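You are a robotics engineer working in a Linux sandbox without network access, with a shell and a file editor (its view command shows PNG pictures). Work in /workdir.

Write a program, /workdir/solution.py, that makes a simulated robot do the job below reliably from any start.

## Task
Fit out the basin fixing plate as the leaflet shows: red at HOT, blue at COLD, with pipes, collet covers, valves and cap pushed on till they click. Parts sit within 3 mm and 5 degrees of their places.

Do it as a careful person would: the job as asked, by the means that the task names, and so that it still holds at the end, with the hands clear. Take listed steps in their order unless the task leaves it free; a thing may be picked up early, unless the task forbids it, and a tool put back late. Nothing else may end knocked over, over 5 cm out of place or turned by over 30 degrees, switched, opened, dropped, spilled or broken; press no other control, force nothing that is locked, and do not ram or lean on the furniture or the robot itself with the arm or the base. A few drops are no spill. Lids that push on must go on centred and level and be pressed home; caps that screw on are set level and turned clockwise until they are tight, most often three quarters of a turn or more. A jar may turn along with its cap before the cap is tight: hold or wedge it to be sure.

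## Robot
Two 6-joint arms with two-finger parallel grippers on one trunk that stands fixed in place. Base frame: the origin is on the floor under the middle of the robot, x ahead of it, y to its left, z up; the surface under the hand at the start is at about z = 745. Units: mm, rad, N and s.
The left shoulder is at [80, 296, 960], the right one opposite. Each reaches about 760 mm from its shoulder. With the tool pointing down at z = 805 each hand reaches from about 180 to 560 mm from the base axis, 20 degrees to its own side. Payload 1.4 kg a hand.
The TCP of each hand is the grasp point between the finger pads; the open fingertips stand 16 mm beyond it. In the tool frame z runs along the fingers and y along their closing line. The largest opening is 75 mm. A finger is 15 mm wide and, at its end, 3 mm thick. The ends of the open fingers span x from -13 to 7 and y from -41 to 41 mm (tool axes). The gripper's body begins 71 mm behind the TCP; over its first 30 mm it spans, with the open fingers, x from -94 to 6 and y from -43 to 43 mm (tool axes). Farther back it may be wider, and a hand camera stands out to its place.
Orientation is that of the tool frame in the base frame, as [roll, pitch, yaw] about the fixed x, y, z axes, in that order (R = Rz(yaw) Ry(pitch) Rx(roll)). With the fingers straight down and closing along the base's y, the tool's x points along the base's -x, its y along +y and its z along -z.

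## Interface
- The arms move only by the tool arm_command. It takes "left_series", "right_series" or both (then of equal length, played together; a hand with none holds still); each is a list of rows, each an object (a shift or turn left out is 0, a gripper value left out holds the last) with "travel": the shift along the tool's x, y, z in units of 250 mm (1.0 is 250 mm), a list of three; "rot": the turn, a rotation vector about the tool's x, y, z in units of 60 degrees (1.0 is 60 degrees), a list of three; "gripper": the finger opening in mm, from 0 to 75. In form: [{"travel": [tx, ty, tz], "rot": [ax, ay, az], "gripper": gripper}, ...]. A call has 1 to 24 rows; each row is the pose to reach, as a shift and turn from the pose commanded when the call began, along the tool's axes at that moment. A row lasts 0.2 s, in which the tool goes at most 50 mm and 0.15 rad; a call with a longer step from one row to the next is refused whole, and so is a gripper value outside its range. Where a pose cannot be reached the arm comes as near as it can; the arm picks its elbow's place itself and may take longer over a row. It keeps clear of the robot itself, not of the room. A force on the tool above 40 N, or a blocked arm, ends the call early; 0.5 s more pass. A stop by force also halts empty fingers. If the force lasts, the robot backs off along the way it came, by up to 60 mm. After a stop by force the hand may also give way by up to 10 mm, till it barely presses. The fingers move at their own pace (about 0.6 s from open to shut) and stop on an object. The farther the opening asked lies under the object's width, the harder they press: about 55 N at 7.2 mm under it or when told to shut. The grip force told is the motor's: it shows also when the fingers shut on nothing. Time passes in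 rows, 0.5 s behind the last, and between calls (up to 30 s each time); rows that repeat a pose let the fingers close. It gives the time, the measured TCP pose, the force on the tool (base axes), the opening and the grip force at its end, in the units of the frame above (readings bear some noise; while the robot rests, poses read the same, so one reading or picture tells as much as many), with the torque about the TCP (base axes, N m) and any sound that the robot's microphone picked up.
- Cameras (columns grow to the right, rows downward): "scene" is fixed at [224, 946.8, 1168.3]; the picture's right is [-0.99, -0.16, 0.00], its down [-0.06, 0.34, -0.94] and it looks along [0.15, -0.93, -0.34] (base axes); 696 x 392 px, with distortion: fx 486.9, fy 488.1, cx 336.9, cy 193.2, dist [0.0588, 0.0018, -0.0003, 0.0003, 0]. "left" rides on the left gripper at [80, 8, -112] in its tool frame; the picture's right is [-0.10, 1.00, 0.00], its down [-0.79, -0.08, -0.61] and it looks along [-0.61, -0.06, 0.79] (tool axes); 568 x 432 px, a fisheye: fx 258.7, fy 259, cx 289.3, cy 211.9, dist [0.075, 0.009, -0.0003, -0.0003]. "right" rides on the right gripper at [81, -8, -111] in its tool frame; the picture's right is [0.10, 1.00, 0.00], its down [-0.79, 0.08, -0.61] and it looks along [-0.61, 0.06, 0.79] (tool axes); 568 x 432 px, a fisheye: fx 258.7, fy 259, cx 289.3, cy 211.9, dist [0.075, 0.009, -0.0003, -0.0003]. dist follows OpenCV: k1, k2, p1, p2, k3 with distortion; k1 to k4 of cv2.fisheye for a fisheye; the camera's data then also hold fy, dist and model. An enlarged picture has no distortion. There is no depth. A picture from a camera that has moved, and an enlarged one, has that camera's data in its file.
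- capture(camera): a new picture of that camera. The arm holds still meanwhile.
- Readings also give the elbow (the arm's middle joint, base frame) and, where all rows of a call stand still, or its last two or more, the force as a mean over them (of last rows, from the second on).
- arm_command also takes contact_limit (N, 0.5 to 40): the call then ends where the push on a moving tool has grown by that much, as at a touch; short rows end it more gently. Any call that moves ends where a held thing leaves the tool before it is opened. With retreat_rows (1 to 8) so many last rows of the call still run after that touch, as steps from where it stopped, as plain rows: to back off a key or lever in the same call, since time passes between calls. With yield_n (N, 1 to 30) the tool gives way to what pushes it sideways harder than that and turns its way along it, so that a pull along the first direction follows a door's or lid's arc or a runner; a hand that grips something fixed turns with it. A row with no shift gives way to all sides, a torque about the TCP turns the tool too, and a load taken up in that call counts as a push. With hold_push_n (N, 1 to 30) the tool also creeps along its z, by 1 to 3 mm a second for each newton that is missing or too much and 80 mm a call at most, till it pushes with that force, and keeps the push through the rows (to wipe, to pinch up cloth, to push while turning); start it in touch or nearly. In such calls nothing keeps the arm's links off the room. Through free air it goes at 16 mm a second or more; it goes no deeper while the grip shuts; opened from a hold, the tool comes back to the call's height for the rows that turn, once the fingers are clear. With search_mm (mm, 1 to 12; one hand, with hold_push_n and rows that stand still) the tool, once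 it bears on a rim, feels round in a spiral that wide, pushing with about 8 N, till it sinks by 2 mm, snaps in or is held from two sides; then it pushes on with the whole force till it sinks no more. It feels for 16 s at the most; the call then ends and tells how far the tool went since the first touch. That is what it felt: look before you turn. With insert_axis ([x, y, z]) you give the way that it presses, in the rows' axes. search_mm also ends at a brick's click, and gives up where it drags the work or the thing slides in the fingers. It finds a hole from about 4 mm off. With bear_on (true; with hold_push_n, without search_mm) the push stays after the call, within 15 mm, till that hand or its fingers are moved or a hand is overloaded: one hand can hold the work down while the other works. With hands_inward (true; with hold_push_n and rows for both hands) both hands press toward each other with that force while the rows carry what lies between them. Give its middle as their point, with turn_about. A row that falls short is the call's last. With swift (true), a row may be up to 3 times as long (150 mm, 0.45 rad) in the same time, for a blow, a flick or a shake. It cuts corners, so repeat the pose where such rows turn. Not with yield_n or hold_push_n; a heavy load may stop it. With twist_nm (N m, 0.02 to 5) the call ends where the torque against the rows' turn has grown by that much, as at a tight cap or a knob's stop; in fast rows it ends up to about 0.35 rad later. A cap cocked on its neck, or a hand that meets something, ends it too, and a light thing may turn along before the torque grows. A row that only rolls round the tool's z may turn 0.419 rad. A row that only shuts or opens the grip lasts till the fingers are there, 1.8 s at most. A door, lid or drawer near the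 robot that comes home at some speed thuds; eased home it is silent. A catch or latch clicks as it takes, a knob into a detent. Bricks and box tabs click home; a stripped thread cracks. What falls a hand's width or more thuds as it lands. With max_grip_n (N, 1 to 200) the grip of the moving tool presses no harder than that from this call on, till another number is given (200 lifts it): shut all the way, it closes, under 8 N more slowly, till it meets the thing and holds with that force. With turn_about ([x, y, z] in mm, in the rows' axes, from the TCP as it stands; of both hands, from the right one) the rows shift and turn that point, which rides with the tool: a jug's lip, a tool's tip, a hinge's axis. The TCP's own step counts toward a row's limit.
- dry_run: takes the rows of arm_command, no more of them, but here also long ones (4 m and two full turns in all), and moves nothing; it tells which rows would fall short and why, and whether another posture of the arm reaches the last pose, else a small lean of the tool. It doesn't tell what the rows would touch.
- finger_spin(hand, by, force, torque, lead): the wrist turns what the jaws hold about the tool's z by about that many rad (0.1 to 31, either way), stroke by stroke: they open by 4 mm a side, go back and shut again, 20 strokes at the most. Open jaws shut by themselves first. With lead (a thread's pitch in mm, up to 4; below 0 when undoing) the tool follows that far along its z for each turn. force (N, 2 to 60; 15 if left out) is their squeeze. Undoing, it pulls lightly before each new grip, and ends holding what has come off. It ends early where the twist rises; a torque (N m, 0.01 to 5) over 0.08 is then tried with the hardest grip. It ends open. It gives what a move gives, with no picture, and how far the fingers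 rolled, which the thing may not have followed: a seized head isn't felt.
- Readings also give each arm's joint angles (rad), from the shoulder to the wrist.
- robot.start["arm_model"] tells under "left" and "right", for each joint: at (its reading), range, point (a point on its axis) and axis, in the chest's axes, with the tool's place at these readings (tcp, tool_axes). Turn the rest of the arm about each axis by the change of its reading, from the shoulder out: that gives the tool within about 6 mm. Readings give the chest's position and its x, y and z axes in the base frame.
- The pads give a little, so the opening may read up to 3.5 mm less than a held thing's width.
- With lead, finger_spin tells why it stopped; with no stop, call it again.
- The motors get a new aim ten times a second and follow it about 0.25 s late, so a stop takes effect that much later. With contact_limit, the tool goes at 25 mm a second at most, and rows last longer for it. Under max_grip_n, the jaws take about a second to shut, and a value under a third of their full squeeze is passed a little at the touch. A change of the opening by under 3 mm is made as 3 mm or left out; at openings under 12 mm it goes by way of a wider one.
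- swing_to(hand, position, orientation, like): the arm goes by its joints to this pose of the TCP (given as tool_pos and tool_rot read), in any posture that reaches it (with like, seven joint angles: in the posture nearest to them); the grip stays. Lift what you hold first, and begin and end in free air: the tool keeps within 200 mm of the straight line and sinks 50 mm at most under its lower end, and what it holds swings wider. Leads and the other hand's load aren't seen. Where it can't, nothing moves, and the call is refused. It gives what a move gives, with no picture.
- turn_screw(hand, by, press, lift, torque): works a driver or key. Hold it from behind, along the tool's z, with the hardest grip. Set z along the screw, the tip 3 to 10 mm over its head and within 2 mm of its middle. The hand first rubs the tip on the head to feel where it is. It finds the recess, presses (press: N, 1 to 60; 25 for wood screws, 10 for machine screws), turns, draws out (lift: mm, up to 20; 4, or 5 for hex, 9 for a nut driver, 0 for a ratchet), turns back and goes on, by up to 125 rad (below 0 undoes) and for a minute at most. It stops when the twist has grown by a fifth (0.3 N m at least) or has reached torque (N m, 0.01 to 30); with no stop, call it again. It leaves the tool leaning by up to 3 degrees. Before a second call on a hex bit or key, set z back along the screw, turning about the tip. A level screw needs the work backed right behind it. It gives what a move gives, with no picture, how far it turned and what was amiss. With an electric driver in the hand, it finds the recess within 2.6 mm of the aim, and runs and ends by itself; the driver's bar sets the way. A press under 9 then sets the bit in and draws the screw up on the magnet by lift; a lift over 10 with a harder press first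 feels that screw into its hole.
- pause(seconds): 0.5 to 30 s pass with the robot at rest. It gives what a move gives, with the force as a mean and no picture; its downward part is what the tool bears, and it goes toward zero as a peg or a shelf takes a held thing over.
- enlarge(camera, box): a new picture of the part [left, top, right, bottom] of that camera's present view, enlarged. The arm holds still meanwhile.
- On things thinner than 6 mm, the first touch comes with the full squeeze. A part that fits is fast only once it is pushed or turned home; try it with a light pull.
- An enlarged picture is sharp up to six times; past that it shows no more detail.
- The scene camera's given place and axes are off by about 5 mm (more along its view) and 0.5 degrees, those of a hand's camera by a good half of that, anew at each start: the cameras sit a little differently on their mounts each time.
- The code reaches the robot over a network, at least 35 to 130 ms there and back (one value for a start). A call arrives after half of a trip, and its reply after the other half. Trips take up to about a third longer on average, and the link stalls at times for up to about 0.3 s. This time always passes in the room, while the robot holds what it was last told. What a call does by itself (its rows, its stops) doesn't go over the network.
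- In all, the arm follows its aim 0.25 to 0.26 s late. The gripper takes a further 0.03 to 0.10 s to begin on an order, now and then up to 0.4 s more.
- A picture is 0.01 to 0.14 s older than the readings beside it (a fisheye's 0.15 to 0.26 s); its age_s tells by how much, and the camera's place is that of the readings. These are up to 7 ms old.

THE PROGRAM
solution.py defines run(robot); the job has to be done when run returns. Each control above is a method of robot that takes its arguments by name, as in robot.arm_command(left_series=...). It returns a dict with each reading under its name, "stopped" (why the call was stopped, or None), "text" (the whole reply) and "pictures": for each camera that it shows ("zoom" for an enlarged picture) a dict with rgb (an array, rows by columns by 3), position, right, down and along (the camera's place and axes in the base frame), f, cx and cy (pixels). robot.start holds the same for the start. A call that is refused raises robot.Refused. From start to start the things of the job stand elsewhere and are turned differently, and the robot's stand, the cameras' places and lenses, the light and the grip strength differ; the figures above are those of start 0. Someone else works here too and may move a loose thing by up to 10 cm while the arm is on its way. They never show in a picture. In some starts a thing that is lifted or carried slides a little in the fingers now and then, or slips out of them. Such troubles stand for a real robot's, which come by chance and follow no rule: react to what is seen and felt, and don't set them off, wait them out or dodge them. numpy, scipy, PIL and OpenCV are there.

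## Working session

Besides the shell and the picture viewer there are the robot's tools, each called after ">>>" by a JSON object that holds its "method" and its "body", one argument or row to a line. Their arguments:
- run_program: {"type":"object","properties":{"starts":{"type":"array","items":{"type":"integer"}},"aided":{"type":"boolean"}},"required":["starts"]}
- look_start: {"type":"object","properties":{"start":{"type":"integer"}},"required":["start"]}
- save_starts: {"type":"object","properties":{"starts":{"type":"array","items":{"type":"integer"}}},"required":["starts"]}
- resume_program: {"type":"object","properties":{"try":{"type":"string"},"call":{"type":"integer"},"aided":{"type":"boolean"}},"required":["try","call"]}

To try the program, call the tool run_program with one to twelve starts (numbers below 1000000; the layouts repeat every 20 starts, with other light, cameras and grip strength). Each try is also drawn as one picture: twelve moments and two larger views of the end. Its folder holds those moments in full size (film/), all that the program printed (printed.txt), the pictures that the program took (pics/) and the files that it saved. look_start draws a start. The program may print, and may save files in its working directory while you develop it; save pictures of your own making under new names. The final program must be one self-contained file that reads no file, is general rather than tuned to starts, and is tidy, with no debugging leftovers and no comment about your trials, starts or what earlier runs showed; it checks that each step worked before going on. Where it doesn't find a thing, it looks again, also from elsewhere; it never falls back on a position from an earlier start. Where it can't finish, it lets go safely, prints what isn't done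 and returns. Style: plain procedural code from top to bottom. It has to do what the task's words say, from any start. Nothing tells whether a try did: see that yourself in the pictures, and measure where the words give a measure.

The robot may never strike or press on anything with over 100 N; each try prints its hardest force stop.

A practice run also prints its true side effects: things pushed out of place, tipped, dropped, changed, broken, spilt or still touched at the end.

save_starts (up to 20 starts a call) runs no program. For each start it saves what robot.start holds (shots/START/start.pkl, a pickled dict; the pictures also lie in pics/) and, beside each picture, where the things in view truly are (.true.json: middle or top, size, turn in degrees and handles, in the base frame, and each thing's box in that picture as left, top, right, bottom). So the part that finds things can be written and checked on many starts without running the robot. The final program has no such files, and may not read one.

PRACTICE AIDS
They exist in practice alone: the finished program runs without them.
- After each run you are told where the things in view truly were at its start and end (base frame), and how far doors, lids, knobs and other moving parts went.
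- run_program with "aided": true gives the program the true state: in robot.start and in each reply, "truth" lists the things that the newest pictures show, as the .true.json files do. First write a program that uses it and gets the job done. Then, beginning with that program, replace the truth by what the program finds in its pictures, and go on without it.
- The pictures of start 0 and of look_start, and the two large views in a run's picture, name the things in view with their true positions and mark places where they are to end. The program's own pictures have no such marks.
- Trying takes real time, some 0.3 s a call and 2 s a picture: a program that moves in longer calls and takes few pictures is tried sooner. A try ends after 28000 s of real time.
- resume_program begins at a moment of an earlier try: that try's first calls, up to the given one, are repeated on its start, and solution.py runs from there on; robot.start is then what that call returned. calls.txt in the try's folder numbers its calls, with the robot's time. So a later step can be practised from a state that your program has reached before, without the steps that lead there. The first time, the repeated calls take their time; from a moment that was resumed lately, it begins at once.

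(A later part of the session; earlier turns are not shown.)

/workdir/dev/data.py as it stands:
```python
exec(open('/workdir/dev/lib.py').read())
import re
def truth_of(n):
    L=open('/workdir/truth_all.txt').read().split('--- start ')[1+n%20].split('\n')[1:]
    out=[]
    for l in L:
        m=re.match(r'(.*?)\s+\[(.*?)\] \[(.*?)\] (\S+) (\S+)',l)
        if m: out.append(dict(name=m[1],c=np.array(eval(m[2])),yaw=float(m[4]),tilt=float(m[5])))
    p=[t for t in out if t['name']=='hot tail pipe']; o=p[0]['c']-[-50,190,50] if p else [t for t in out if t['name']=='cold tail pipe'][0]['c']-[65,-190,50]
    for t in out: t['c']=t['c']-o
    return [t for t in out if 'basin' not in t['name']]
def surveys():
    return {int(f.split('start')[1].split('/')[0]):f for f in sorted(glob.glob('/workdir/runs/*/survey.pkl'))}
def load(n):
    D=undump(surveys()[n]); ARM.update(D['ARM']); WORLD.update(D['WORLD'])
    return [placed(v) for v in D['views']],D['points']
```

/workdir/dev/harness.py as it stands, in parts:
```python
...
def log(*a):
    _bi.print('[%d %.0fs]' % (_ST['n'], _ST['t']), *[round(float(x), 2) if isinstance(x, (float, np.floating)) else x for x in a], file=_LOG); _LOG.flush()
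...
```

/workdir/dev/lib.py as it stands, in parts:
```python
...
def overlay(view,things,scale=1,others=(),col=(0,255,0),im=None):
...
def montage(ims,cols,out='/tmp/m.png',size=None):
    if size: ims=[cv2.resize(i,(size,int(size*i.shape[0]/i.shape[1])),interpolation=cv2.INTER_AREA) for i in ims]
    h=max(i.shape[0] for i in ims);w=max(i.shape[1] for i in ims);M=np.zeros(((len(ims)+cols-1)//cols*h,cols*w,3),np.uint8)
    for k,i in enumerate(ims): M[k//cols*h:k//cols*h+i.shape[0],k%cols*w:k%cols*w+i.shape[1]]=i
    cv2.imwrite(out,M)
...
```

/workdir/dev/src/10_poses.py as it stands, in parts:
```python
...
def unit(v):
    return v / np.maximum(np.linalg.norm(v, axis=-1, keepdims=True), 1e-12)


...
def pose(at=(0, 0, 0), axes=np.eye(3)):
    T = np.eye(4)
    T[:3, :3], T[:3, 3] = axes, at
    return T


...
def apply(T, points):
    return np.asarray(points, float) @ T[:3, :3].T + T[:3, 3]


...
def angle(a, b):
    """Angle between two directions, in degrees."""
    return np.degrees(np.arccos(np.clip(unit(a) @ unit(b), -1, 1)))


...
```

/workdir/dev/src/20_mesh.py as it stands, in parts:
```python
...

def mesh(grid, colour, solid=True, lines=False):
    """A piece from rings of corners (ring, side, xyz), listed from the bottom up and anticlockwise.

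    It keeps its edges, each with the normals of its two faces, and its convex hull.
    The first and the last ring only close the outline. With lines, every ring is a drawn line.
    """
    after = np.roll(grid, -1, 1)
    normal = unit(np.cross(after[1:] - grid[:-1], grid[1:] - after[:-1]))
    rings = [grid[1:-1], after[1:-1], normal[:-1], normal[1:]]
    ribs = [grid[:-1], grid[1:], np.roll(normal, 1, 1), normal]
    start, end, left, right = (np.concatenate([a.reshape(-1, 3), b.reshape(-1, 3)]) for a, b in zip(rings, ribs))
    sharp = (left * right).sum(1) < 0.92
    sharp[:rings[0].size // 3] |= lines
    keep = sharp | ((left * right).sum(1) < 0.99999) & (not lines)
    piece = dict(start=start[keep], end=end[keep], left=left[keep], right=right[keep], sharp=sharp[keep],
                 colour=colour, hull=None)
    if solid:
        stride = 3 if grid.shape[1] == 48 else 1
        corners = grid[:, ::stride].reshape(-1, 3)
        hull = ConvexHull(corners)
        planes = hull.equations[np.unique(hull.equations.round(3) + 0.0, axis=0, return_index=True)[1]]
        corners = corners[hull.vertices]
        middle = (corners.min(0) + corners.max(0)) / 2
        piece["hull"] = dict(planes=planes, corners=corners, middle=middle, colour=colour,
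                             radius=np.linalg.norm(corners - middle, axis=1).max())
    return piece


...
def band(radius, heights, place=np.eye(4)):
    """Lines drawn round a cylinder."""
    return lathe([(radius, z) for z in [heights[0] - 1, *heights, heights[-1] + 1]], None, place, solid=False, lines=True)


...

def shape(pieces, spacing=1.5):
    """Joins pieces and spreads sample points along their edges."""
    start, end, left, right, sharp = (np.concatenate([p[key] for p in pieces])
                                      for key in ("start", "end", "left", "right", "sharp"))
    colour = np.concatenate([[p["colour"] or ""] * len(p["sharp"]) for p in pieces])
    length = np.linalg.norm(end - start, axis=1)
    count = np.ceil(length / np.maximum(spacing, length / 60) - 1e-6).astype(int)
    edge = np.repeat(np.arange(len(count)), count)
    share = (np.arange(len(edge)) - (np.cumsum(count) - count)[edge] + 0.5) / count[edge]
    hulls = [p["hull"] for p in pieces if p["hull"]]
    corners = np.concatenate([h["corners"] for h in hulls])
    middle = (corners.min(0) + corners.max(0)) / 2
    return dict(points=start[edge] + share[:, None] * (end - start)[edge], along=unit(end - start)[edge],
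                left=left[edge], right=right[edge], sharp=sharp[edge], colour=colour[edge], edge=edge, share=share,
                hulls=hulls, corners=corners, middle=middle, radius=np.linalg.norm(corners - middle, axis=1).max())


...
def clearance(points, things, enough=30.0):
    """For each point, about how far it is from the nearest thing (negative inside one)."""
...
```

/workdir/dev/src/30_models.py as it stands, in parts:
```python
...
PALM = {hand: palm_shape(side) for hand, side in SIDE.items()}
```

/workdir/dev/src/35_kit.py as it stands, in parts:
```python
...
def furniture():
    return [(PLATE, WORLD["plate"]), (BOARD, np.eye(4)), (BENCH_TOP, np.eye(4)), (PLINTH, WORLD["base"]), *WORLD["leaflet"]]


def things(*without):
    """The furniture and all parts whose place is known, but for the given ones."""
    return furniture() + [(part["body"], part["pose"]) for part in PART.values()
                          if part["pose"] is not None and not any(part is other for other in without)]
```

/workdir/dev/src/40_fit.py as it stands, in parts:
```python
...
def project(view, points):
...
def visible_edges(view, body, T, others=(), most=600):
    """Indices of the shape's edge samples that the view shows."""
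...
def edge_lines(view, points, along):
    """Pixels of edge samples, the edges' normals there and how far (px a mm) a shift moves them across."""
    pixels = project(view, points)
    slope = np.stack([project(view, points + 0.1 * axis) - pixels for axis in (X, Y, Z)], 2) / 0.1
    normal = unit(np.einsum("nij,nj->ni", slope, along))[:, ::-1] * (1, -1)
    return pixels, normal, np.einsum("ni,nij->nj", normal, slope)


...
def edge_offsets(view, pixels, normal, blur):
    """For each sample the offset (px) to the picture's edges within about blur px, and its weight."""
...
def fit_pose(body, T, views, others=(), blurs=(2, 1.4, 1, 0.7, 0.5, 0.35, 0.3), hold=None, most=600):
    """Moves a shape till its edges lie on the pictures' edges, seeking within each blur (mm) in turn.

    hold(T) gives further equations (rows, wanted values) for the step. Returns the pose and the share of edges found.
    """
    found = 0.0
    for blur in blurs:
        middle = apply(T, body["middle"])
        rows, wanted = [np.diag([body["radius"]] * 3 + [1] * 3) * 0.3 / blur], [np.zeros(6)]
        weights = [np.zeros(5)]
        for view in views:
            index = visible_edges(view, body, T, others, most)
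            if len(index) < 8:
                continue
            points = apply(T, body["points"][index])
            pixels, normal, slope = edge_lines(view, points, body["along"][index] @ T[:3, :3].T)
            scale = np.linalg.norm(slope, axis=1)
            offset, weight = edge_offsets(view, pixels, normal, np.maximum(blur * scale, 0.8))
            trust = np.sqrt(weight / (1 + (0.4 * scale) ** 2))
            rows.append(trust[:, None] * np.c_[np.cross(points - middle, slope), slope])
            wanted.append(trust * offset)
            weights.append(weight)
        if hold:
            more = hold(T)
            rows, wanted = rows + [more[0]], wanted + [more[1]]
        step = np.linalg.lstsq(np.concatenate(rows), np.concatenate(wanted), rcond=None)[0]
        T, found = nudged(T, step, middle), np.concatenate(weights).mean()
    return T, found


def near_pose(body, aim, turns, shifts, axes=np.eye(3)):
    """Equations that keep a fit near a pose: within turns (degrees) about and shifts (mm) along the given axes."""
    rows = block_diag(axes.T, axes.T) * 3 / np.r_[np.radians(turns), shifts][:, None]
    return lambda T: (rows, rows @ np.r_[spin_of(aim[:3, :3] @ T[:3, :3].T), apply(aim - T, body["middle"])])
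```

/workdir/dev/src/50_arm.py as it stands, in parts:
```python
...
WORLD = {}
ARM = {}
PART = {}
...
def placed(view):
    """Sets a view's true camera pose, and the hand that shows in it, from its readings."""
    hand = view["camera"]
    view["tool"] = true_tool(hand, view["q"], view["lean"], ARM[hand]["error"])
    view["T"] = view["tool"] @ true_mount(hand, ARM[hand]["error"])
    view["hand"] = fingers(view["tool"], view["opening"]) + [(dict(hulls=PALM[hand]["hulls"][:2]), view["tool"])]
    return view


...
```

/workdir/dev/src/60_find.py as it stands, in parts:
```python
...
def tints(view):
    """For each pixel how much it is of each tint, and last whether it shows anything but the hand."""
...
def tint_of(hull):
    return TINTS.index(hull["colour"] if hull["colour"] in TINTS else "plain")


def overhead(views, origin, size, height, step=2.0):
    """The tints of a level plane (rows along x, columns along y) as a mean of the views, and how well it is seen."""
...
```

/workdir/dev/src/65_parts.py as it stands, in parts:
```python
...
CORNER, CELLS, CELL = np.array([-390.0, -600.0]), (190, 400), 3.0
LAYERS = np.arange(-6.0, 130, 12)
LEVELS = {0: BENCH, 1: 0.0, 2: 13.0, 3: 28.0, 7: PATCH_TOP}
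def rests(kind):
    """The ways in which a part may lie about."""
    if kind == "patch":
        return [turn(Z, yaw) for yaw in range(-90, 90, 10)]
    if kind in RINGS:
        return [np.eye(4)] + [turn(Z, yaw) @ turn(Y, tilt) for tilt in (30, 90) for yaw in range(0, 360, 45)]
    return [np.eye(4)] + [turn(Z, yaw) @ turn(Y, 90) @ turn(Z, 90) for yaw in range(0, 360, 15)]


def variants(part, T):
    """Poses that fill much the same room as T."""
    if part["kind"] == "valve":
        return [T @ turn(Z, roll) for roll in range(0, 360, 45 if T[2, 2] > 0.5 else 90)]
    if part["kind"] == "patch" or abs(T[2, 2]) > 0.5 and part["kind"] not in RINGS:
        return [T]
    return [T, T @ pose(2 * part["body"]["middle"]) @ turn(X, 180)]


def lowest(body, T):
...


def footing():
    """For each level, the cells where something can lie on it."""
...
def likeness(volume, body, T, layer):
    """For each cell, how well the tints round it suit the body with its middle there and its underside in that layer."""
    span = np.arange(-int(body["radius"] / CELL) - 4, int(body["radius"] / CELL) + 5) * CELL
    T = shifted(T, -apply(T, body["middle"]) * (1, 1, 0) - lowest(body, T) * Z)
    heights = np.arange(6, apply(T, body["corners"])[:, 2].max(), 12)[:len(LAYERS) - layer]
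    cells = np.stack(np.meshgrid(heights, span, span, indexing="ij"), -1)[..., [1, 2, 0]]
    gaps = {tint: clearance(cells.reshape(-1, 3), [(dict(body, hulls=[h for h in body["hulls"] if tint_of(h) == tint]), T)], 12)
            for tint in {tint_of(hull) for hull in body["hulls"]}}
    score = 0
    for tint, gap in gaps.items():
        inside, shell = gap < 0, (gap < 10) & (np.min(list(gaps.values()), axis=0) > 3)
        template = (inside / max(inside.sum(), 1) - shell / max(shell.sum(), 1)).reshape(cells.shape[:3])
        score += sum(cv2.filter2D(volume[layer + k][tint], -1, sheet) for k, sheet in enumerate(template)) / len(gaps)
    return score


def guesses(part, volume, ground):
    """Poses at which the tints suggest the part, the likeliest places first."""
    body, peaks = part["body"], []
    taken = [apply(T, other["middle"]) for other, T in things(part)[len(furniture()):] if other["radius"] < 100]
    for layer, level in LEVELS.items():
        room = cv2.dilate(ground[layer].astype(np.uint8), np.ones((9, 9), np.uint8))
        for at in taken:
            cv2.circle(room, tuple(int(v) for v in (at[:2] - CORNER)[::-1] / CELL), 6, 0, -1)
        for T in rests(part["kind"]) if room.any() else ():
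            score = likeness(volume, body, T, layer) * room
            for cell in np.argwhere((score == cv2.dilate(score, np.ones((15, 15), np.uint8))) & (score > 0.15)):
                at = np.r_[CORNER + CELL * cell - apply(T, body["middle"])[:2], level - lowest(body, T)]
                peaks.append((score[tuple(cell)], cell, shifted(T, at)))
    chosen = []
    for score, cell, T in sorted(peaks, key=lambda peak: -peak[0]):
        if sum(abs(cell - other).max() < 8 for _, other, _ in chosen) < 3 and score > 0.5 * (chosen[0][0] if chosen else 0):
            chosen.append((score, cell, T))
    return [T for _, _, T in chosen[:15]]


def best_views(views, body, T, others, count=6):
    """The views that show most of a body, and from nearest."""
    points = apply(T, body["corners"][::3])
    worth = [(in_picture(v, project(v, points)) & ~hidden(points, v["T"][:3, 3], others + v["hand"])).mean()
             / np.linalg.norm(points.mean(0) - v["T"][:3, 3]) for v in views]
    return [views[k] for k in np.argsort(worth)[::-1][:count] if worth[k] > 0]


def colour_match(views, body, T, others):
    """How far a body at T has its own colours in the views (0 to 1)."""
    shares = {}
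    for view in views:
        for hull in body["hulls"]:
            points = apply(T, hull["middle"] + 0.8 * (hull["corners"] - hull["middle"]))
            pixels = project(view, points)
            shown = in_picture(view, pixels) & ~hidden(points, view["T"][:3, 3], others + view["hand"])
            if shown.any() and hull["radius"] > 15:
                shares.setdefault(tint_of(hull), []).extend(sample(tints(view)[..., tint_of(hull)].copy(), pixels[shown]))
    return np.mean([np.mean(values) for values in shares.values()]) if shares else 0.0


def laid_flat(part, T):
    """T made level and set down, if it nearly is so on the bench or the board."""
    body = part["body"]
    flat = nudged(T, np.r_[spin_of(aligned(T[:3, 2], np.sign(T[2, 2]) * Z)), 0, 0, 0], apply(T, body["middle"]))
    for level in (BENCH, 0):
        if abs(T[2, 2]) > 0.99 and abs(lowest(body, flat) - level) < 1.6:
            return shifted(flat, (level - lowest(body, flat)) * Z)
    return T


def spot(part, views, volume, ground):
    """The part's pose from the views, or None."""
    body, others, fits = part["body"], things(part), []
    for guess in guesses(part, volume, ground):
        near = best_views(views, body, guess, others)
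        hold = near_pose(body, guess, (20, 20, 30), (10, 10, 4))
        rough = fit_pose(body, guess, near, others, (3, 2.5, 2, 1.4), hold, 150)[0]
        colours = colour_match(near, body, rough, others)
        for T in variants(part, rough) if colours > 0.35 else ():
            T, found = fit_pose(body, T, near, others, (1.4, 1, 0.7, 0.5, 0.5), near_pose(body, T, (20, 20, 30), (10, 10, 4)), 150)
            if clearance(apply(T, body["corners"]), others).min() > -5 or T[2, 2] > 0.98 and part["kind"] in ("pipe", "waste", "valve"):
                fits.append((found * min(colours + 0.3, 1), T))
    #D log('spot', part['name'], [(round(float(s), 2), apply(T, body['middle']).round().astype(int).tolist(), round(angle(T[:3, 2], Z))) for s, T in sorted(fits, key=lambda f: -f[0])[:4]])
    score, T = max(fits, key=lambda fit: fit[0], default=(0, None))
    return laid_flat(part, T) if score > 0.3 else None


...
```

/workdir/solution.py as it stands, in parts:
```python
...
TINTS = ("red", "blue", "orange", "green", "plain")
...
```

```bash
cd /workdir && python3 - <<'E'
s=open('dev/src/65_parts.py').read()
a=s.index('def spot(part')
s=s[:a]+'''def best_variant(part, T, views, others):
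    """Fits each variant of a pose; returns the best one and the share of its edges found."""
    body, fits = part["body"], []
    for start in variants(part, T):
        fit, found = fit_pose(body, start, views, others, (1.4, 1, 0.7, 0.5, 0.4), near_pose(body, start, (20, 20, 30), (10, 10, 4)), 200)
        fits.append((fit, found - 0.15 * (fit[2, 2] < -0.5)))
    return max(fits, key=lambda fit: fit[1])


def spot(part, views, volume, ground):
    """The part's pose from the views, or None."""
    body, others, rough = part["body"], things(part), []
    for guess in guesses(part, volume, ground):
        near = best_views(views, body, guess, others)
        if colour_match(near, body, guess, others) > 0.3:
            T, found = fit_pose(body, guess, near, others, (3, 2, 1.4, 1, 0.6), near_pose(body, guess, (20, 20, 30), (10, 10, 4)), 100)
            if clearance(apply(T, body["middle"])[None], others)[0] > -2:
                rough.append((found, min(colour_match(near, body, T, others) + 0.3, 1), T, near))
    fits = [(*best_variant(part, T, near, others), colours)
            for _, colours, T, near in sorted(rough, key=lambda fit: -fit[0] * fit[1])[:2]]
    #D log('spot', part['name'], [(round(float(f), 2), round(float(c), 2), apply(T, body['middle']).round().astype(int).tolist(), round(angle(T[:3, 2], Z))) for f, c, T, _ in sorted(rough, key=lambda f: -f[0] * f[1])[:5]], [round(float(f[1]), 2) for f in fits])
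    T, found, colours = max(fits, key=lambda fit: fit[1] * fit[2], default=(None, 0, 0))
    return laid_flat(part, T) if found * colours > 0.3 else None


def spot_all(parts, views):
    volume = [np.ascontiguousarray(overhead(views, CORNER, CELLS, z, CELL)[0].transpose(2, 0, 1)) for z in LAYERS]
    ground = footing()
    for part in sorted(parts, key=lambda part: -part["body"]["radius"]):
        part["pose"] = spot(part, views, volume, ground)
'''
s=s.replace("for tilt in (30, 90) for yaw in range(0, 360, 45)]","for tilt, last in ((30, 360), (90, 180)) for yaw in range(0, last, 45)]")
s=s.replace("chosen[:15]","chosen[:12]")
open('dev/src/65_parts.py','w').write(s)
E
python3 -m cProfile -s cumtime dev/d5.py 24 -v | cut -c1-260 | head -48
```

```text
spot patch [(0.34, 1.0, [79, 296, 9], 2), (0.21, 0.97, [89, 300, 8], 2), (0.21, 0.97, [75, 222, 18], 3), (0.19, 0.91, [70, 226, 18], 2), (0.21, 0.77, [74, 354, 16], 3)] [0.34, 0.26]
spot red pipe [(0.61, 1.0, [-51, 190, 50], 3), (0.44, 1.0, [-50, 190, 38], 1), (0.41, 1.0, [-50, 190, 55], 4), (0.22, 0.8, [-169, 214, 8], 92), (0.22, 0.8, [-170, 214, 9], 87)] [0.63, 0.45]
spot blue pipe [(0.62, 1.0, [64, -190, 50], 2), (0.55, 1.0, [64, -190, 56], 2), (0.45, 1.0, [65, -190, 39], 1), (0.23, 0.69, [-242, 60, -4], 96)] [0.63, 0.55]
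spot waste pipe [(0.63, 1.0, [90, -301, 16], 91), (0.57, 1.0, [91, -301, 15], 89), (0.56, 1.0, [90, -301, 16], 89), (0.17, 1.0, [-48, -93, 11], 94), (0.16, 0.95, [-50, -95, 15], 89)] [0.63, 0.63]
spot red valve [(0.33, 0.99, [-165, 253, 9], 98), (0.29, 1.0, [-165, 255, 16], 94), (0.28, 1.0, [-166, 255, 16], 93), (0.28, 0.74, [-204, 227, 4], 83), (0.27, 0.73, [-202, 225, 4], 82)] [0.47, 0.37]
spot blue valve [(0.52, 0.89, [-46, -335, 32], 1), (0.42, 0.85, [-48, -335, 35], 1), (0.39, 0.86, [-42, -336, 29], 12), (0.22, 0.84, [-53, -100, 12], 82), (0.19, 0.82, [-57, -99, 14], 83)] [0.56, 0.56]
spot collar [(0.73, 1.0, [-131, -201, 6], 1), (0.37, 1.0, [-75, 334, 1], 7), (0.37, 1.0, [128, -65, 13], 29), (0.34, 0.98, [18, 260, 21], 33), (0.34, 0.99, [18, 329, 21], 33)] [0.73, 0.41]
spot hot rose [(0.66, 1.0, [-76, 332, 7], 1), (0.6, 1.0, [-253, 9, -6], 1), (0.49, 1.0, [-76, 333, 7], 16), (0.4, 1.0, [138, -61, 8], 33), (0.39, 0.99, [16, 263, 22], 34)] [0.66, 0.6]
spot cold rose [(0.6, 1.0, [-253, 9, -6], 1), (0.4, 1.0, [138, -61, 8], 33), (0.39, 0.99, [16, 263, 22], 34), (0.33, 0.94, [16, 325, 23], 33), (0.31, 0.89, [17, 395, 22], 34)] [0.6, 0.57]
spot cap [(0.73, 1.0, [34, -371, 11], 1), (0.69, 1.0, [35, -372, 9], 3), (0.53, 1.0, [36, -372, 8], 43)] [0.73, 0.75]
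spot red collet cover [(0.66, 1.0, [-107, -319, 5], 7), (0.46, 1.0, [-105, -316, -1], 34), (0.24, 0.66, [52, 65, 34], 19)] [0.66, 0.47]
spot blue collet cover [(0.67, 1.0, [-244, 93, -7], 2), (0.58, 1.0, [-244, 93, -5], 15), (0.56, 1.0, [-244, 92, -6], 23), (0.47, 1.0, [-60, -74, 14], 30), (0.44, 0.95, [-57, -75, 11], 24)] [0.68, 0.68]
24 50s ['red pipe d=[-0.7 -0.2  0.8] tilt 1/0', 'blue pipe d=[-0.6 -0.2  0.3] tilt 1/0', 'red collet cover d=[-0.8 -0.6  0. ] tilt 0/0', 'blue collet cover d=[-0.1  0.2  0. ] tilt 0/0', 'waste pipe d=[-0.1  0.1 -0.2] tilt 91/90', 'patch d=[ 18.9   6.  -12.5] t
         23833595 function calls (23817184 primitive calls) in 51.370 seconds

   Ordered by: cumulative time

   ncalls  tottime  percall  cumtime  percall filename:lineno(function)
    525/1    0.006    0.000   51.371   51.371 {built-in method builtins.exec}
        1    0.001    0.001   51.370   51.370 d5.py:1(<module>)
        1    0.001    0.001   50.093   50.093 65_parts.py:133(spot_all)
       12    0.009    0.001   44.865    3.739 65_parts.py:117(spot)
     9369    8.041    0.001   22.458    0.002 20_mesh.py:88(hidden)
      155    0.285    0.002   20.669    0.133 40_fit.py:94(fit_pose)
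     4635    0.404    0.000   15.529    0.003 40_fit.py:53(visible_edges)
       12    0.217    0.018   13.390    1.116 65_parts.py:57(guesses)
     1105    0.203    0.000   11.893    0.011 65_parts.py:41(likeness)
     8535    0.216    0.000   11.125    0.001 {built-in method builtins.sum}
     4767    0.038    0.000   10.351    0.002 65_parts.py:53(<genexpr>)
     3412   10.313    0.003   10.313    0.003 {filter2D}
  2005637    9.112    0.000    9.112    0.000 {method 'reduce' of 'numpy.ufunc' objects}
       24    0.002    0.000    8.589    0.358 65_parts.py:108(best_variant)
      209    0.069    0.000    6.130    0.029 65_parts.py:85(colour_match)
   600136    2.620    0.000    5.874    0.000 _linalg.py:2623(norm)
  1060922    0.427    0.000    4.810    0.000 {method 'sum' of 'numpy.ndarray' objects}
      120    0.021    0.000    4.574    0.038 65_parts.py:77(best_views)
  1060922    0.244    0.000    4.383    0.000 _methods.py:49(_sum)
       12    0.685    0.057    4.352    0.363 60_find.py:41(overhead)
    28549    0.959    0.000    4.203    0.000 40_fit.py:23(project)
  1047489    0.478    0.000    2.221    0.000 fromnumeric.py:51(_wrapfunc)
   526555    0.627    0.000    2.095    0.000 numeric.py:680(flatnonzero)
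     4635    0.370    0.000    2.007    0.000 40_fit.py:83(edge_offsets)
   517775    0.448    0.000    1.920    0.000 fromnumeric.py:2241(clip)
   330502    1.710    0.000    1.786    0.000 10_poses.py:32(apply)
     1462    0.632    0.000    1.761    0.001 20_mesh.py:107(clearance)
     4635    0.180    0.000    1.735    0.000 40_fit.py:63(edge_lines)
     4635    0.382    0.000    1.540    0.000 40_fit.py:71(edge_profiles)
   632135    0.243    0.000    1.478    0.000 {method 'clip' of 'numpy.ndarray' objects}
```

```bash
cd /workdir && python3 - <<'E'
s=open('dev/src/20_mesh.py').read()
a=s.index('    hulls = [p["hull"] for p in pieces if p["hull"]]')
s=s[:a]+'''    return dict(solid([p["hull"] for p in pieces if p["hull"]]), points=start[edge] + share[:, None] * (end - start)[edge],
                along=unit(end - start)[edge], left=left[edge], right=right[edge], sharp=sharp[edge])


def hidden(points, eye, things):
    """Which points a thing (shape, pose) hides from the eye."""
    result = np.zeros(len(points), bool)
    if not len(points):
        return result
    middle = points.mean(0)
    spread, line = np.linalg.norm(points - middle, axis=1).max(), eye - middle
    for body, T in things:
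        offset = apply(T, body["middles"]) - middle
        share = np.clip(offset @ line / (line @ line), 0, 1)
        for k in np.flatnonzero(((offset - share[:, None] * line) ** 2).sum(1) < (body["radii"] + spread) ** 2):
            planes = body["hulls"][k]["planes"]
            normals = T[:3, :3] @ planes[:, :3].T
            meet = ((T[:3, 3] - points) @ normals - planes[:, 3] - 0.15) / (rate := (eye - points) @ normals + 1e-9)
            result |= np.where(rate < 0, meet, 0).max(1).clip(0) < np.where(rate > 0, meet, 1).min(1).clip(None, 1)
    return result


def clearance(points, things, enough=30.0):
    """For each point, about how far it is from the nearest thing (negative inside one)."""
    result = np.full(len(points), float(enough))
    low, high = points.min(0) - enough, points.max(0) + enough
    for body, T in things:
        middles = apply(T, body["middles"])
        for k in np.flatnonzero(((middles - middles.clip(low, high)) ** 2).sum(1) < body["radii"] ** 2):
            near = np.flatnonzero(((points - middles[k]) ** 2).sum(1) < (body["radii"][k] + enough) ** 2)
            if len(near):
                planes = body["hulls"][k]["planes"]
                gap = ((points[near] - T[:3, 3]) @ (T[:3, :3] @ planes[:, :3].T) + planes[:, 3]).max(1)
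                result[near] = np.minimum(result[near], gap)
    return result
'''
s=s.replace('''def shape(pieces, spacing=1.5):''','''def solid(hulls):
    corners = np.concatenate([hull["corners"] for hull in hulls])
    middle = (corners.min(0) + corners.max(0)) / 2
    return dict(hulls=hulls, middles=np.array([hull["middle"] for hull in hulls]), radii=np.array([hull["radius"] for hull in hulls]),
                corners=corners, middle=middle, radius=np.linalg.norm(corners - middle, axis=1).max())


def shape(pieces, spacing=1.5):''')
s=s.replace('''    colour = np.concatenate([[p["colour"] or ""] * len(p["sharp"]) for p in pieces])\n''','')
s=s.replace('''sharp=sharp[keep],
                 colour=colour, hull=None)''','''sharp=sharp[keep], hull=None)''')
s=s.replace("def mesh(grid, colour, solid=True, lines=False)","def mesh(grid, colour, lines=False)").replace("    if solid:\n","    if colour:\n").replace(", solid=False","")
s=s.replace("The first and the last ring only close the outline. With lines, every ring is a drawn line.","The first and the last ring only close the outline. With lines, every ring is a drawn line.\n    Without a colour it is edges alone.")
open('dev/src/20_mesh.py','w').write(s)
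s=open('dev/src/50_arm.py').read()
s=s.replace('(dict(hulls=PALM[hand]["hulls"][:2]), view["tool"])','(solid(PALM[hand]["hulls"][:2]), view["tool"])')
open('dev/src/50_arm.py','w').write(s)
s=open('dev/src/65_parts.py').read()
s=s.replace('dict(body, hulls=[h for h in body["hulls"] if tint_of(h) == tint])','solid([h for h in body["hulls"] if tint_of(h) == tint])')
s=s.replace('''    for layer, level in LEVELS.items():
        room = cv2.dilate(ground[layer].astype(np.uint8), np.ones((9, 9), np.uint8))''','''    for layer in ground:
        room = cv2.dilate(ground[layer].astype(np.uint8), np.ones([2 * int(0.7 * body["radius"] / CELL) + 1] * 2, np.uint8))''')
s=s.replace("level - lowest(body, T)]","LEVELS[layer] - lowest(body, T)]")
s=s.replace('"""The part\'s pose from the views, or None."""','"""The part\'s likeliest pose on the given ground, and how well it suits the views."""')
s=s.replace("return laid_flat(part, T) if found * colours > 0.3 else None","return T, found * colours")
s=s.replace('''        part["pose"] = spot(part, views, volume, ground)
''','''        T, score = spot(part, views, volume, {layer: ground[layer] for layer in (0, 1)})
        if score < 0.42:
            T, score = max((T, score), spot(part, views, volume, {layer: ground[layer] for layer in (2, 3, 7)}), key=lambda fit: fit[1])
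        part["pose"] = laid_flat(part, T) if score > 0.33 else None
        #D log('  found', part['name'], score)
''')
open('dev/src/65_parts.py','w').write(s)
E
(python3 dev/d5.py 0 15 21 22 23 24 25 > /tmp/a.txt & python3 dev/d5.py 26 28 29 30 31 32 > /tmp/b.txt; wait); cat /tmp/a.txt /tmp/b.txt
```

```text
0 24s ['red pipe d=[0.1 0.6 4. ] tilt 1/0', 'red valve d=[-0.1  5.  -2.8] tilt 99/99', 'blue valve d=[-1.9  5.9 -4.8] tilt 85/85']
15 25s ['red valve d=[ 4.2 -1.9 -4.6] tilt 85/85', 'blue valve d=[11.  -4.5  0.5] tilt 0/0']
21 24s ['red pipe d=[-0.4 -0.7  3.1] tilt 1/0', 'blue valve d=[ 3.8  5.2 -5.4] tilt 85/85']
22 25s ['waste pipe d=[-0.8 -0.3  0.1] tilt 4/0', 'cold rose d=[417.5  22.3   2.6] tilt 39/0', 'red valve d=[ 5.4  1.8 -5.1] tilt 85/85', 'blue valve d=[12.1 -1.1  0.5] tilt 0/0']
23 23s ['red valve d=[-0.9 -4.5 -5.2] tilt 84/85', 'blue valve d=[ 1.2 -6.4 -6.2] tilt 82/85']
24 25s ['patch d=[ 7.8  0.4 -0.6] tilt 6/0', 'red valve d=[-1.6  6.8 -5.5] tilt 106/107', 'blue valve d=[11.4 -1.   0.5] tilt 0/0']
25 26s ['red pipe d=[-0.   0.9  2.5] tilt 1/0', 'blue collet cover d=[-0.3  0.6  0.1] tilt 26/40', 'patch d=[ 4.7  2.4 -1.3] tilt 1/0', 'hot rose d=[419.4 -66.6   3.3] tilt 38/0', 'red valve d=[-6.8  3.9 -4.6] tilt 86/85', 'blue valve d=[ 2.   4.4 -3.4] tilt 77/78']
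26 23s ['red collet cover d=[-0.6 -0.5 -0.4] tilt 9/0', 'red valve d=[ 5.  -1.5 -4.9] tilt 85/85']
28 24s ['red pipe d=[ 0.7 -0.5  2.5] tilt 1/0', 'red valve d=[-6.  -1.9 -4.5] tilt 85/85', 'blue valve d=[11.7 -1.2  0.5] tilt 0/0']
29 23s ['blue valve d=[-5.8  2.8 -5.5] tilt 84/85']
30 26s ['red valve d=[ 1.3  5.3 -7.9] tilt 104/114']
31 23s ['red collet cover d=[-0.2 -0.1 -1.7] tilt 23/32', 'red valve d=[ 2.2 -4.3 -5.1] tilt 84/85']
32 22s ['red collet cover d=[ 1.  -0.2 -1.8] tilt 14/39', 'red valve d=[-0.  -6.4 -4.5] tilt 86/85', 'blue valve d=[ 5.1  0.9 -4.9] tilt 85/84']
```

```bash
cd /workdir && python3 - <<'E'
s=open('dev/src/65_parts.py').read()
a=s.index('    chosen = []'); b=s.index('def best_views')
s=s[:a]+'''    chosen, core = [], body["middle"] + 0.6 * (body["corners"][::4] - body["middle"])
    for score, cell, T in sorted(peaks, key=lambda peak: -peak[0])[:200]:
        in_stand = T[2, 2] > 0.9 and part["kind"] not in RINGS
        if sum(abs(cell - other).max() < 8 for other, _ in chosen) < 3 and (in_stand or clearance(apply(T, core), others, 1).min() > -2):
            chosen.append((cell, T))
    return [T for _, T in chosen[:24]]


'''+s[b:]
s=s.replace('''    body, peaks = part["body"], []
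    taken = [apply(T, other["middle"]) for other, T in things(part)[len(furniture()):] if other["radius"] < 100]
''','''    body, others, peaks = part["body"], things(part), []
''').replace('''        for at in taken:
            cv2.circle(room, tuple(int(v) for v in (at[:2] - CORNER)[::-1] / CELL), 6, 0, -1)
''','')
a=s.index('def colour_match'); b=s.index('def laid_flat')
s=s[:a]+'''def colour_match(views, body, T):
    """How far a body at T has its own tints in the views (0 to 1), and the area (mm2 a view) that bears it out."""
    sums, evidence = np.zeros((len(TINTS), 2)), 0.0
    for view in views:
        eye, labels = view["T"][:3, 3], np.full(view["rgb"].shape[:2], 255, np.uint8)
        distances = np.linalg.norm(apply(T, body["middles"]) - eye, axis=1)
        for k in np.argsort(-distances):
            pixels = project(view, apply(T, body["hulls"][k]["corners"])).clip(-5000, 5000)
            cv2.fillConvexPoly(labels, cv2.convexHull(pixels.round().astype(np.int32)), tint_of(body["hulls"][k]))
        inside = labels < 255
        values, labels = tints(view)[inside], labels[inside]
        own, shown = values[np.arange(len(labels)), labels], values[:, -1]
        area = (distances.mean() / view["focal"][0]) ** 2
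        np.add.at(sums, labels, area * np.c_[own, shown])
        evidence += area * (own - shown / 2).sum() / len(views)
    shown = sums[:, 1] > 30
    return (sums[shown, 0] / sums[shown, 1]).mean() if shown.any() else 0.0, evidence


'''+s[b:]
a=s.index('def best_variant'); b=s.index('def spot_all')
s=s[:a]+'''def best_variant(part, T, views, others):
    """Fits each variant of a pose; returns the best one and the share of its edges found."""
    body, fits = part["body"], []
    for start in variants(part, T):
        fit, found = fit_pose(body, start, views, others, (1.4, 1, 0.7, 0.5, 0.4), near_pose(body, start, (20, 20, 30), (10, 10, 4)), 200)
        sunk = lowest(body, fit) < lowest(body, T) - 6
        fits.append((found + colour_match(views, body, fit)[1] / 800 - 0.15 * (fit[2, 2] < -0.5) - sunk, fit, found))
    #D log('   variants', [(round(float(f[0]), 2), round(float(f[2]), 2)) for f in fits])
    return max(fits, key=lambda fit: fit[0])[1:]


def spot(part, views, volume, ground):
    """The part's likeliest pose on the given ground, and how well it suits the views."""
    body, others, rough = part["body"], things(part), []
    for count, guess in enumerate(guesses(part, volume, ground)):
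        if count > 3 and max((fit[0] for fit in rough), default=0) > 0.55:
            break
        near = best_views(views, body, guess, others)
        T, found = fit_pose(body, guess, near, others, (4, 3, 2, 1.4, 1, 0.6), near_pose(body, guess, (20, 20, 30), (10, 10, 4)), 100)
        colours = min(colour_match(near, body, T)[0] + 0.35, 1)
        if colours > 0.65 and clearance(apply(T, body["middle"])[None], others)[0] > -2:
            rough.append((found * colours, colours, T, near))
    fits = [(*best_variant(part, T, near, others), colours) for _, colours, T, near in sorted(rough, key=lambda fit: -fit[0])[:2]]
    #D log('spot', part['name'], [(round(float(f), 2), round(float(c), 2), apply(T, body['middle']).round().astype(int).tolist(), round(angle(T[:3, 2], Z))) for f, c, T, _ in sorted(rough, key=lambda f: -f[0])[:5]], [round(float(f[1]), 2) for f in fits])
    T, found, colours = max(fits, key=lambda fit: fit[1] * fit[2], default=(None, 0, 0))
    return T, found * colours


'''+s[b:]
s=s.replace("if score < 0.42:",'if score < 0.4 or part["kind"] == "patch":').replace("2: 13.0","2: 15.0")
open('dev/src/65_parts.py','w').write(s)
E
(python3 dev/d5.py 0 15 21 22 23 24 25 > /tmp/a.txt & python3 dev/d5.py 26 28 29 30 31 32 > /tmp/b.txt; wait); cat /tmp/a.txt /tmp/b.txt
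```

```text
0 27s ['red pipe d=[0.1 0.7 4.5] tilt 1/0', 'red valve d=[-0.6 -0.3  4.7] tilt 99/99']
15 25s ['blue valve d=[11.  -4.9  0.5] tilt 0/0']
21 27s ['red pipe d=[-0.3 -0.6  3.6] tilt 1/0']
22 25s ['waste pipe d=[-0.7 -0.3  0. ] tilt 4/0', 'cold rose d=[418.6  19.9   2.5] tilt 148/0', 'blue valve d=[12.4 -1.1  0.5] tilt 0/0']
23 25s []
24 24s ['cold rose d=[404.1 -67.    5. ] tilt 146/0', 'blue valve d=[11.4 -1.   0.5] tilt 0/0']
25 33s ['red pipe d=[-0.1  0.9  2.8] tilt 1/0', 'blue collet cover d=[-0.4  0.7  0. ] tilt 30/40', 'hot rose d=[420.6 -65.6   2.5] tilt 39/0', 'blue valve d=[ 1.5 -2.5  0.8] tilt 77/78']
26 23s ['red collet cover d=[-0.6 -0.5 -0.4] tilt 9/0']
28 29s ['red pipe d=[ 0.7 -0.5  2.5] tilt 1/0']
29 24s []
30 24s []
31 25s []
32 24s []
```

```bash
cd /workdir && python3 dev/d5.py 24 -v | grep -B3 -E "spot (cold rose|blue valve)" | cut -c1-300; cat > dev/d6.py <<'E'
exec(open('/workdir/dev/data.py').read())
ims=[]
for n,name in ((24,'blue valve'),(0,'red valve'),(24,(-253,9,-6))):
    views,points=load(n); D=pickle.load(open('/tmp/parts_%d.pkl'%n,'rb')); ARM.update(D['ARM']);WORLD.update(D['WORLD']);PART.update(D['PART'])
    p=PART[name] if name in PART else dict(body=PART['hot rose']['body'],pose=pose(name)@pose((0,0,-6)))
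    for v in best_views(views,p['body'],p['pose'],things(p)):
        c=project(v,apply(p['pose'],p['body']['middle']))[0]*4
        im=overlay(v,[(p['body'],p['pose'])],4); im=cv2.copyMakeBorder(im,160,160,160,160,0); ims.append(im[int(c[1]):int(c[1])+320,int(c[0]):int(c[0])+320])
montage(ims,6)
E
rm -f /tmp/m.png; python3 dev/d6.py
```

```text
  found red valve 0.4838852389416078
   variants [(0.81, 0.53), (0.65, 0.45), (0.64, 0.46), (0.82, 0.53), (0.88, 0.56), (0.77, 0.51), (0.64, 0.47), (0.7, 0.47)]
   variants [(0.77, 0.43), (0.63, 0.4), (0.61, 0.39), (0.76, 0.45), (0.84, 0.49), (0.73, 0.44), (0.61, 0.39), (0.63, 0.37)]
spot blue valve [(0.49, 0.94, [-46, -335, 32], 1), (0.37, 0.94, [-42, -336, 30], 12), (0.16, 0.72, [53, -315, 30], 5), (0.14, 0.73, [-86, 339, 12], 87), (0.14, 0.74, [-81, 343, 9], 85)] [0.56, 0.49]
--
  found hot rose 0.6559726128369396
   variants [(1.4, 0.6), (1.21, 0.52)]
   variants [(-0.02, 0.6), (0.84, 0.61)]
spot cold rose [(0.59, 1.0, [-253, 9, -6], 1), (0.51, 1.0, [141, -61, 6], 35), (0.4, 1.0, [121, -70, 19], 32), (0.13, 1.0, [-184, -15, -5], 9)] [0.6, 0.61]
```

View /tmp/m.png

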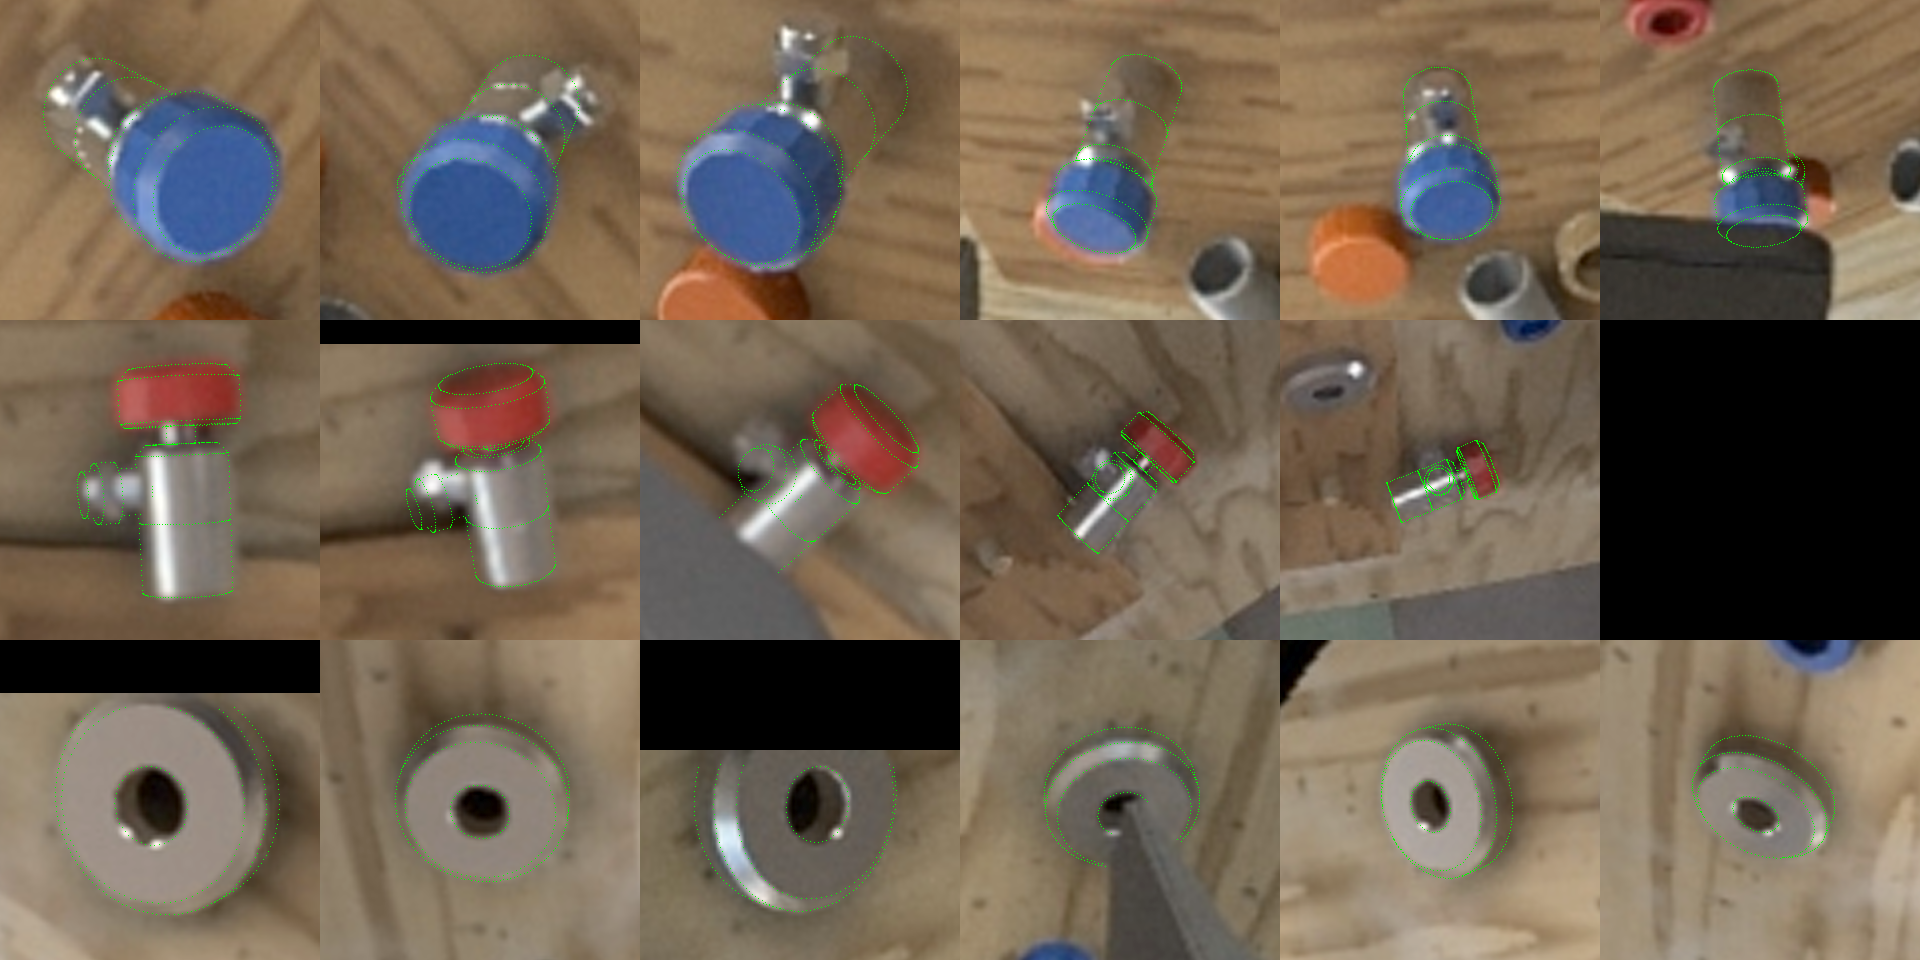

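```bash
cd /workdir && python3 - <<'E'
s=open('dev/src/40_fit.py').read()
s=s.replace('''def near_pose(''','''def edge_evidence(views, body, T, others, blur=0.5):
    """How many edge samples a view bears out, beyond those that chance would."""
    total = 0.0
    for view in views:
        index = visible_edges(view, body, T, others, 3000)
        if len(index):
            pixels, normal, slope = edge_lines(view, apply(T, body["points"][index]), body["along"][index] @ T[:3, :3].T)
            total += (edge_offsets(view, pixels, normal, np.maximum(blur * np.linalg.norm(slope, axis=1), 0.8))[1] - 0.25).sum()
    return total / max(len(views), 1)


def near_pose(''')
s=s.replace("weights = [np.zeros(5)]","weights = [np.zeros(most // 15 + 25)]")
open('dev/src/40_fit.py','w').write(s)
s=open('dev/src/65_parts.py').read()
s=s.replace("for roll in range(0, 360, 45 if T[2, 2] > 0.5 else 90)","for roll in range(0, 360, 15)")
a=s.index('def best_variant'); b=s.index('def spot(')
s=s[:a]+'''def best_variant(part, T, views, others, turns=(20, 20, 30), shifts=(10, 10, 4)):
    """Fits the likeliest variants of a pose; returns the best one and the share of its edges found."""
    body = part["body"]

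    def worth(fit):
        unlikely = 0.5 * (fit[2, 2] < -0.5) + (lowest(body, fit) < lowest(body, T) - 5)
        return (edge_evidence(views, body, fit, others) + colour_match(views, body, fit)[1] / 20) * (1 - unlikely)

    fits = [fit_pose(body, start, views, others, (1.4, 1, 0.7, 0.5, 0.4), near_pose(body, start, turns, shifts), 200)
            for start in sorted(variants(part, T), key=worth)[-3:]]
    #D log('   variants', [(round(float(worth(f[0])), 1), round(float(f[1]), 2)) for f in fits])
    return max(fits, key=lambda fit: worth(fit[0]))


'''+s[b:]
s=s.replace('''        if colours > 0.65 and''','''        colours *= 0.85 if part["kind"] in RINGS and T[2, 2] < 0.97 else 1
        if colours > 0.6 and''')
open('dev/src/65_parts.py','w').write(s)
E
(python3 dev/d5.py 0 15 21 22 23 24 25 > /tmp/a.txt & python3 dev/d5.py 26 28 29 30 31 32 > /tmp/b.txt; wait); cat /tmp/a.txt /tmp/b.txt;  python3 dev/d5.py 22 -v | grep -E "spot|found" | cut -c1-220
```

```text
0 33s ['red pipe d=[0.1 0.7 4.5] tilt 1/0']
15 32s []
21 32s ['red pipe d=[-0.3 -0.6  3.6] tilt 1/0']
22 32s ['waste pipe d=[-0.7 -0.3  0. ] tilt 4/0']
23 30s []
24 30s []
25 44s ['red pipe d=[-0.1  0.9  2.8] tilt 1/0', 'blue collet cover d=[-0.4  0.7  0. ] tilt 30/40', 'blue valve d=[5.1 7.1 6.8] tilt 77/78']
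26 29s ['red collet cover d=[-0.6 -0.5 -0.4] tilt 9/0']
28 36s ['red pipe d=[ 0.7 -0.5  2.5] tilt 1/0']
29 29s []
30 29s []
31 30s []
32 30s []
spot patch [(0.64, 1.0, [62, 291, 21], 1), (0.27, 1.0, [84, 295, 9], 4)] [0.74, 0.35]
spot patch [(0.7, 1.0, [60, 291, 23], 0), (0.32, 1.0, [66, 291, 22], 1), (0.29, 1.0, [69, 293, 23], 2), (0.16, 0.81, [10, 217, 81], 1)] [0.71, 0.58]
  found patch 0.7415940192129797
spot red pipe [(0.63, 1.0, [-50, 190, 51], 1), (0.44, 1.0, [-51, 190, 41], 1), (0.14, 0.65, [-187, 302, 3], 83), (0.11, 0.66, [-186, 303, 9], 87)] [0.63, 0.46]
  found red pipe 0.6281829402760548
spot blue pipe [(0.54, 0.92, [64, -190, 50], 1), (0.39, 0.9, [65, -190, 41], 0), (0.16, 0.6, [-227, 140, -8], 87), (0.15, 0.77, [-42, -328, 30], 2), (0.15, 0.73, [128, -197, 11], 83)] [0.6, 0.47]
  found blue pipe 0.5525980040076987
spot waste pipe [(0.54, 1.0, [50, -265, 45], 4), (0.32, 1.0, [49, -265, 27], 2), (0.18, 0.99, [-176, -25, -4], 92), (0.18, 0.99, [-176, -25, -4], 89), (0.14, 0.76, [-60, 371, 18], 81)] [0.55, 0.28]
  found waste pipe 0.5485089500846552
spot red valve [(0.42, 1.0, [-176, 284, 4], 85), (0.39, 1.0, [-178, 283, 1], 87), (0.34, 1.0, [-179, 282, 12], 93), (0.22, 0.99, [-174, -240, 6], 102), (0.18, 0.75, [-56, 391, 11], 85)] [0.47, 0.47]
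  found red valve 0.4749644218729539
spot blue valve [(0.45, 0.96, [-45, -335, 32], 2), (0.32, 0.95, [-42, -336, 29], 11), (0.18, 0.75, [-56, 391, 11], 85), (0.16, 0.74, [-53, 370, 11], 79), (0.16, 0.73, [-61, 384, 14], 85)] [0.48, 0.47]
  found blue valve 0.4562037963949742
spot collar [(0.63, 1.0, [-64, -193, 6], 1), (0.42, 1.0, [-45, 383, 2], 10), (0.23, 0.85, [-49, 380, 16], 24), (0.14, 1.0, [-184, -15, -9], 11)] [0.63, 0.42]
  found collar 0.6305690270930905
spot hot rose [(0.68, 1.0, [-46, 383, 6], 1), (0.54, 1.0, [-46, 382, 8], 12), (0.47, 0.85, [170, 8, 2], 37), (0.12, 0.85, [-386, -228, 17], 95)] [0.68, 0.56]
  found hot rose 0.6846060105268938
spot cold rose [(0.57, 1.0, [-241, -16, -6], 1), (0.47, 0.85, [170, 8, 2], 37), (0.15, 1.0, [-185, -12, -5], 9), (0.12, 0.85, [-386, -228, 17], 95), (0.11, 0.72, [-362, 488, -8], 8)] [0.58, 0.58]
  found cold rose 0.5804080221679409
spot cap [(0.57, 0.89, [21, -341, 12], 3), (0.52, 0.95, [22, -341, 10], 1), (0.25, 0.77, [23, -342, 16], 33)] [0.66, 0.61]
  found cap 0.5903906489619614
spot red collet cover [(0.6, 1.0, [-159, -224, 6], 1), (0.42, 0.85, [-160, -226, 8], 27), (0.3, 0.85, [-158, -226, 3], 60), (0.14, 0.64, [62, 68, 17], 99)] [0.61, 0.51]
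  found red collet cover 0.6094172241342173
spot blue collet cover [(0.68, 1.0, [-259, 143, -7], 1), (0.48, 0.85, [-260, 142, -6], 25), (0.47, 0.85, [-260, 143, -6], 28)] [0.7, 0.58]
  found blue collet cover 0.696993262034638
```

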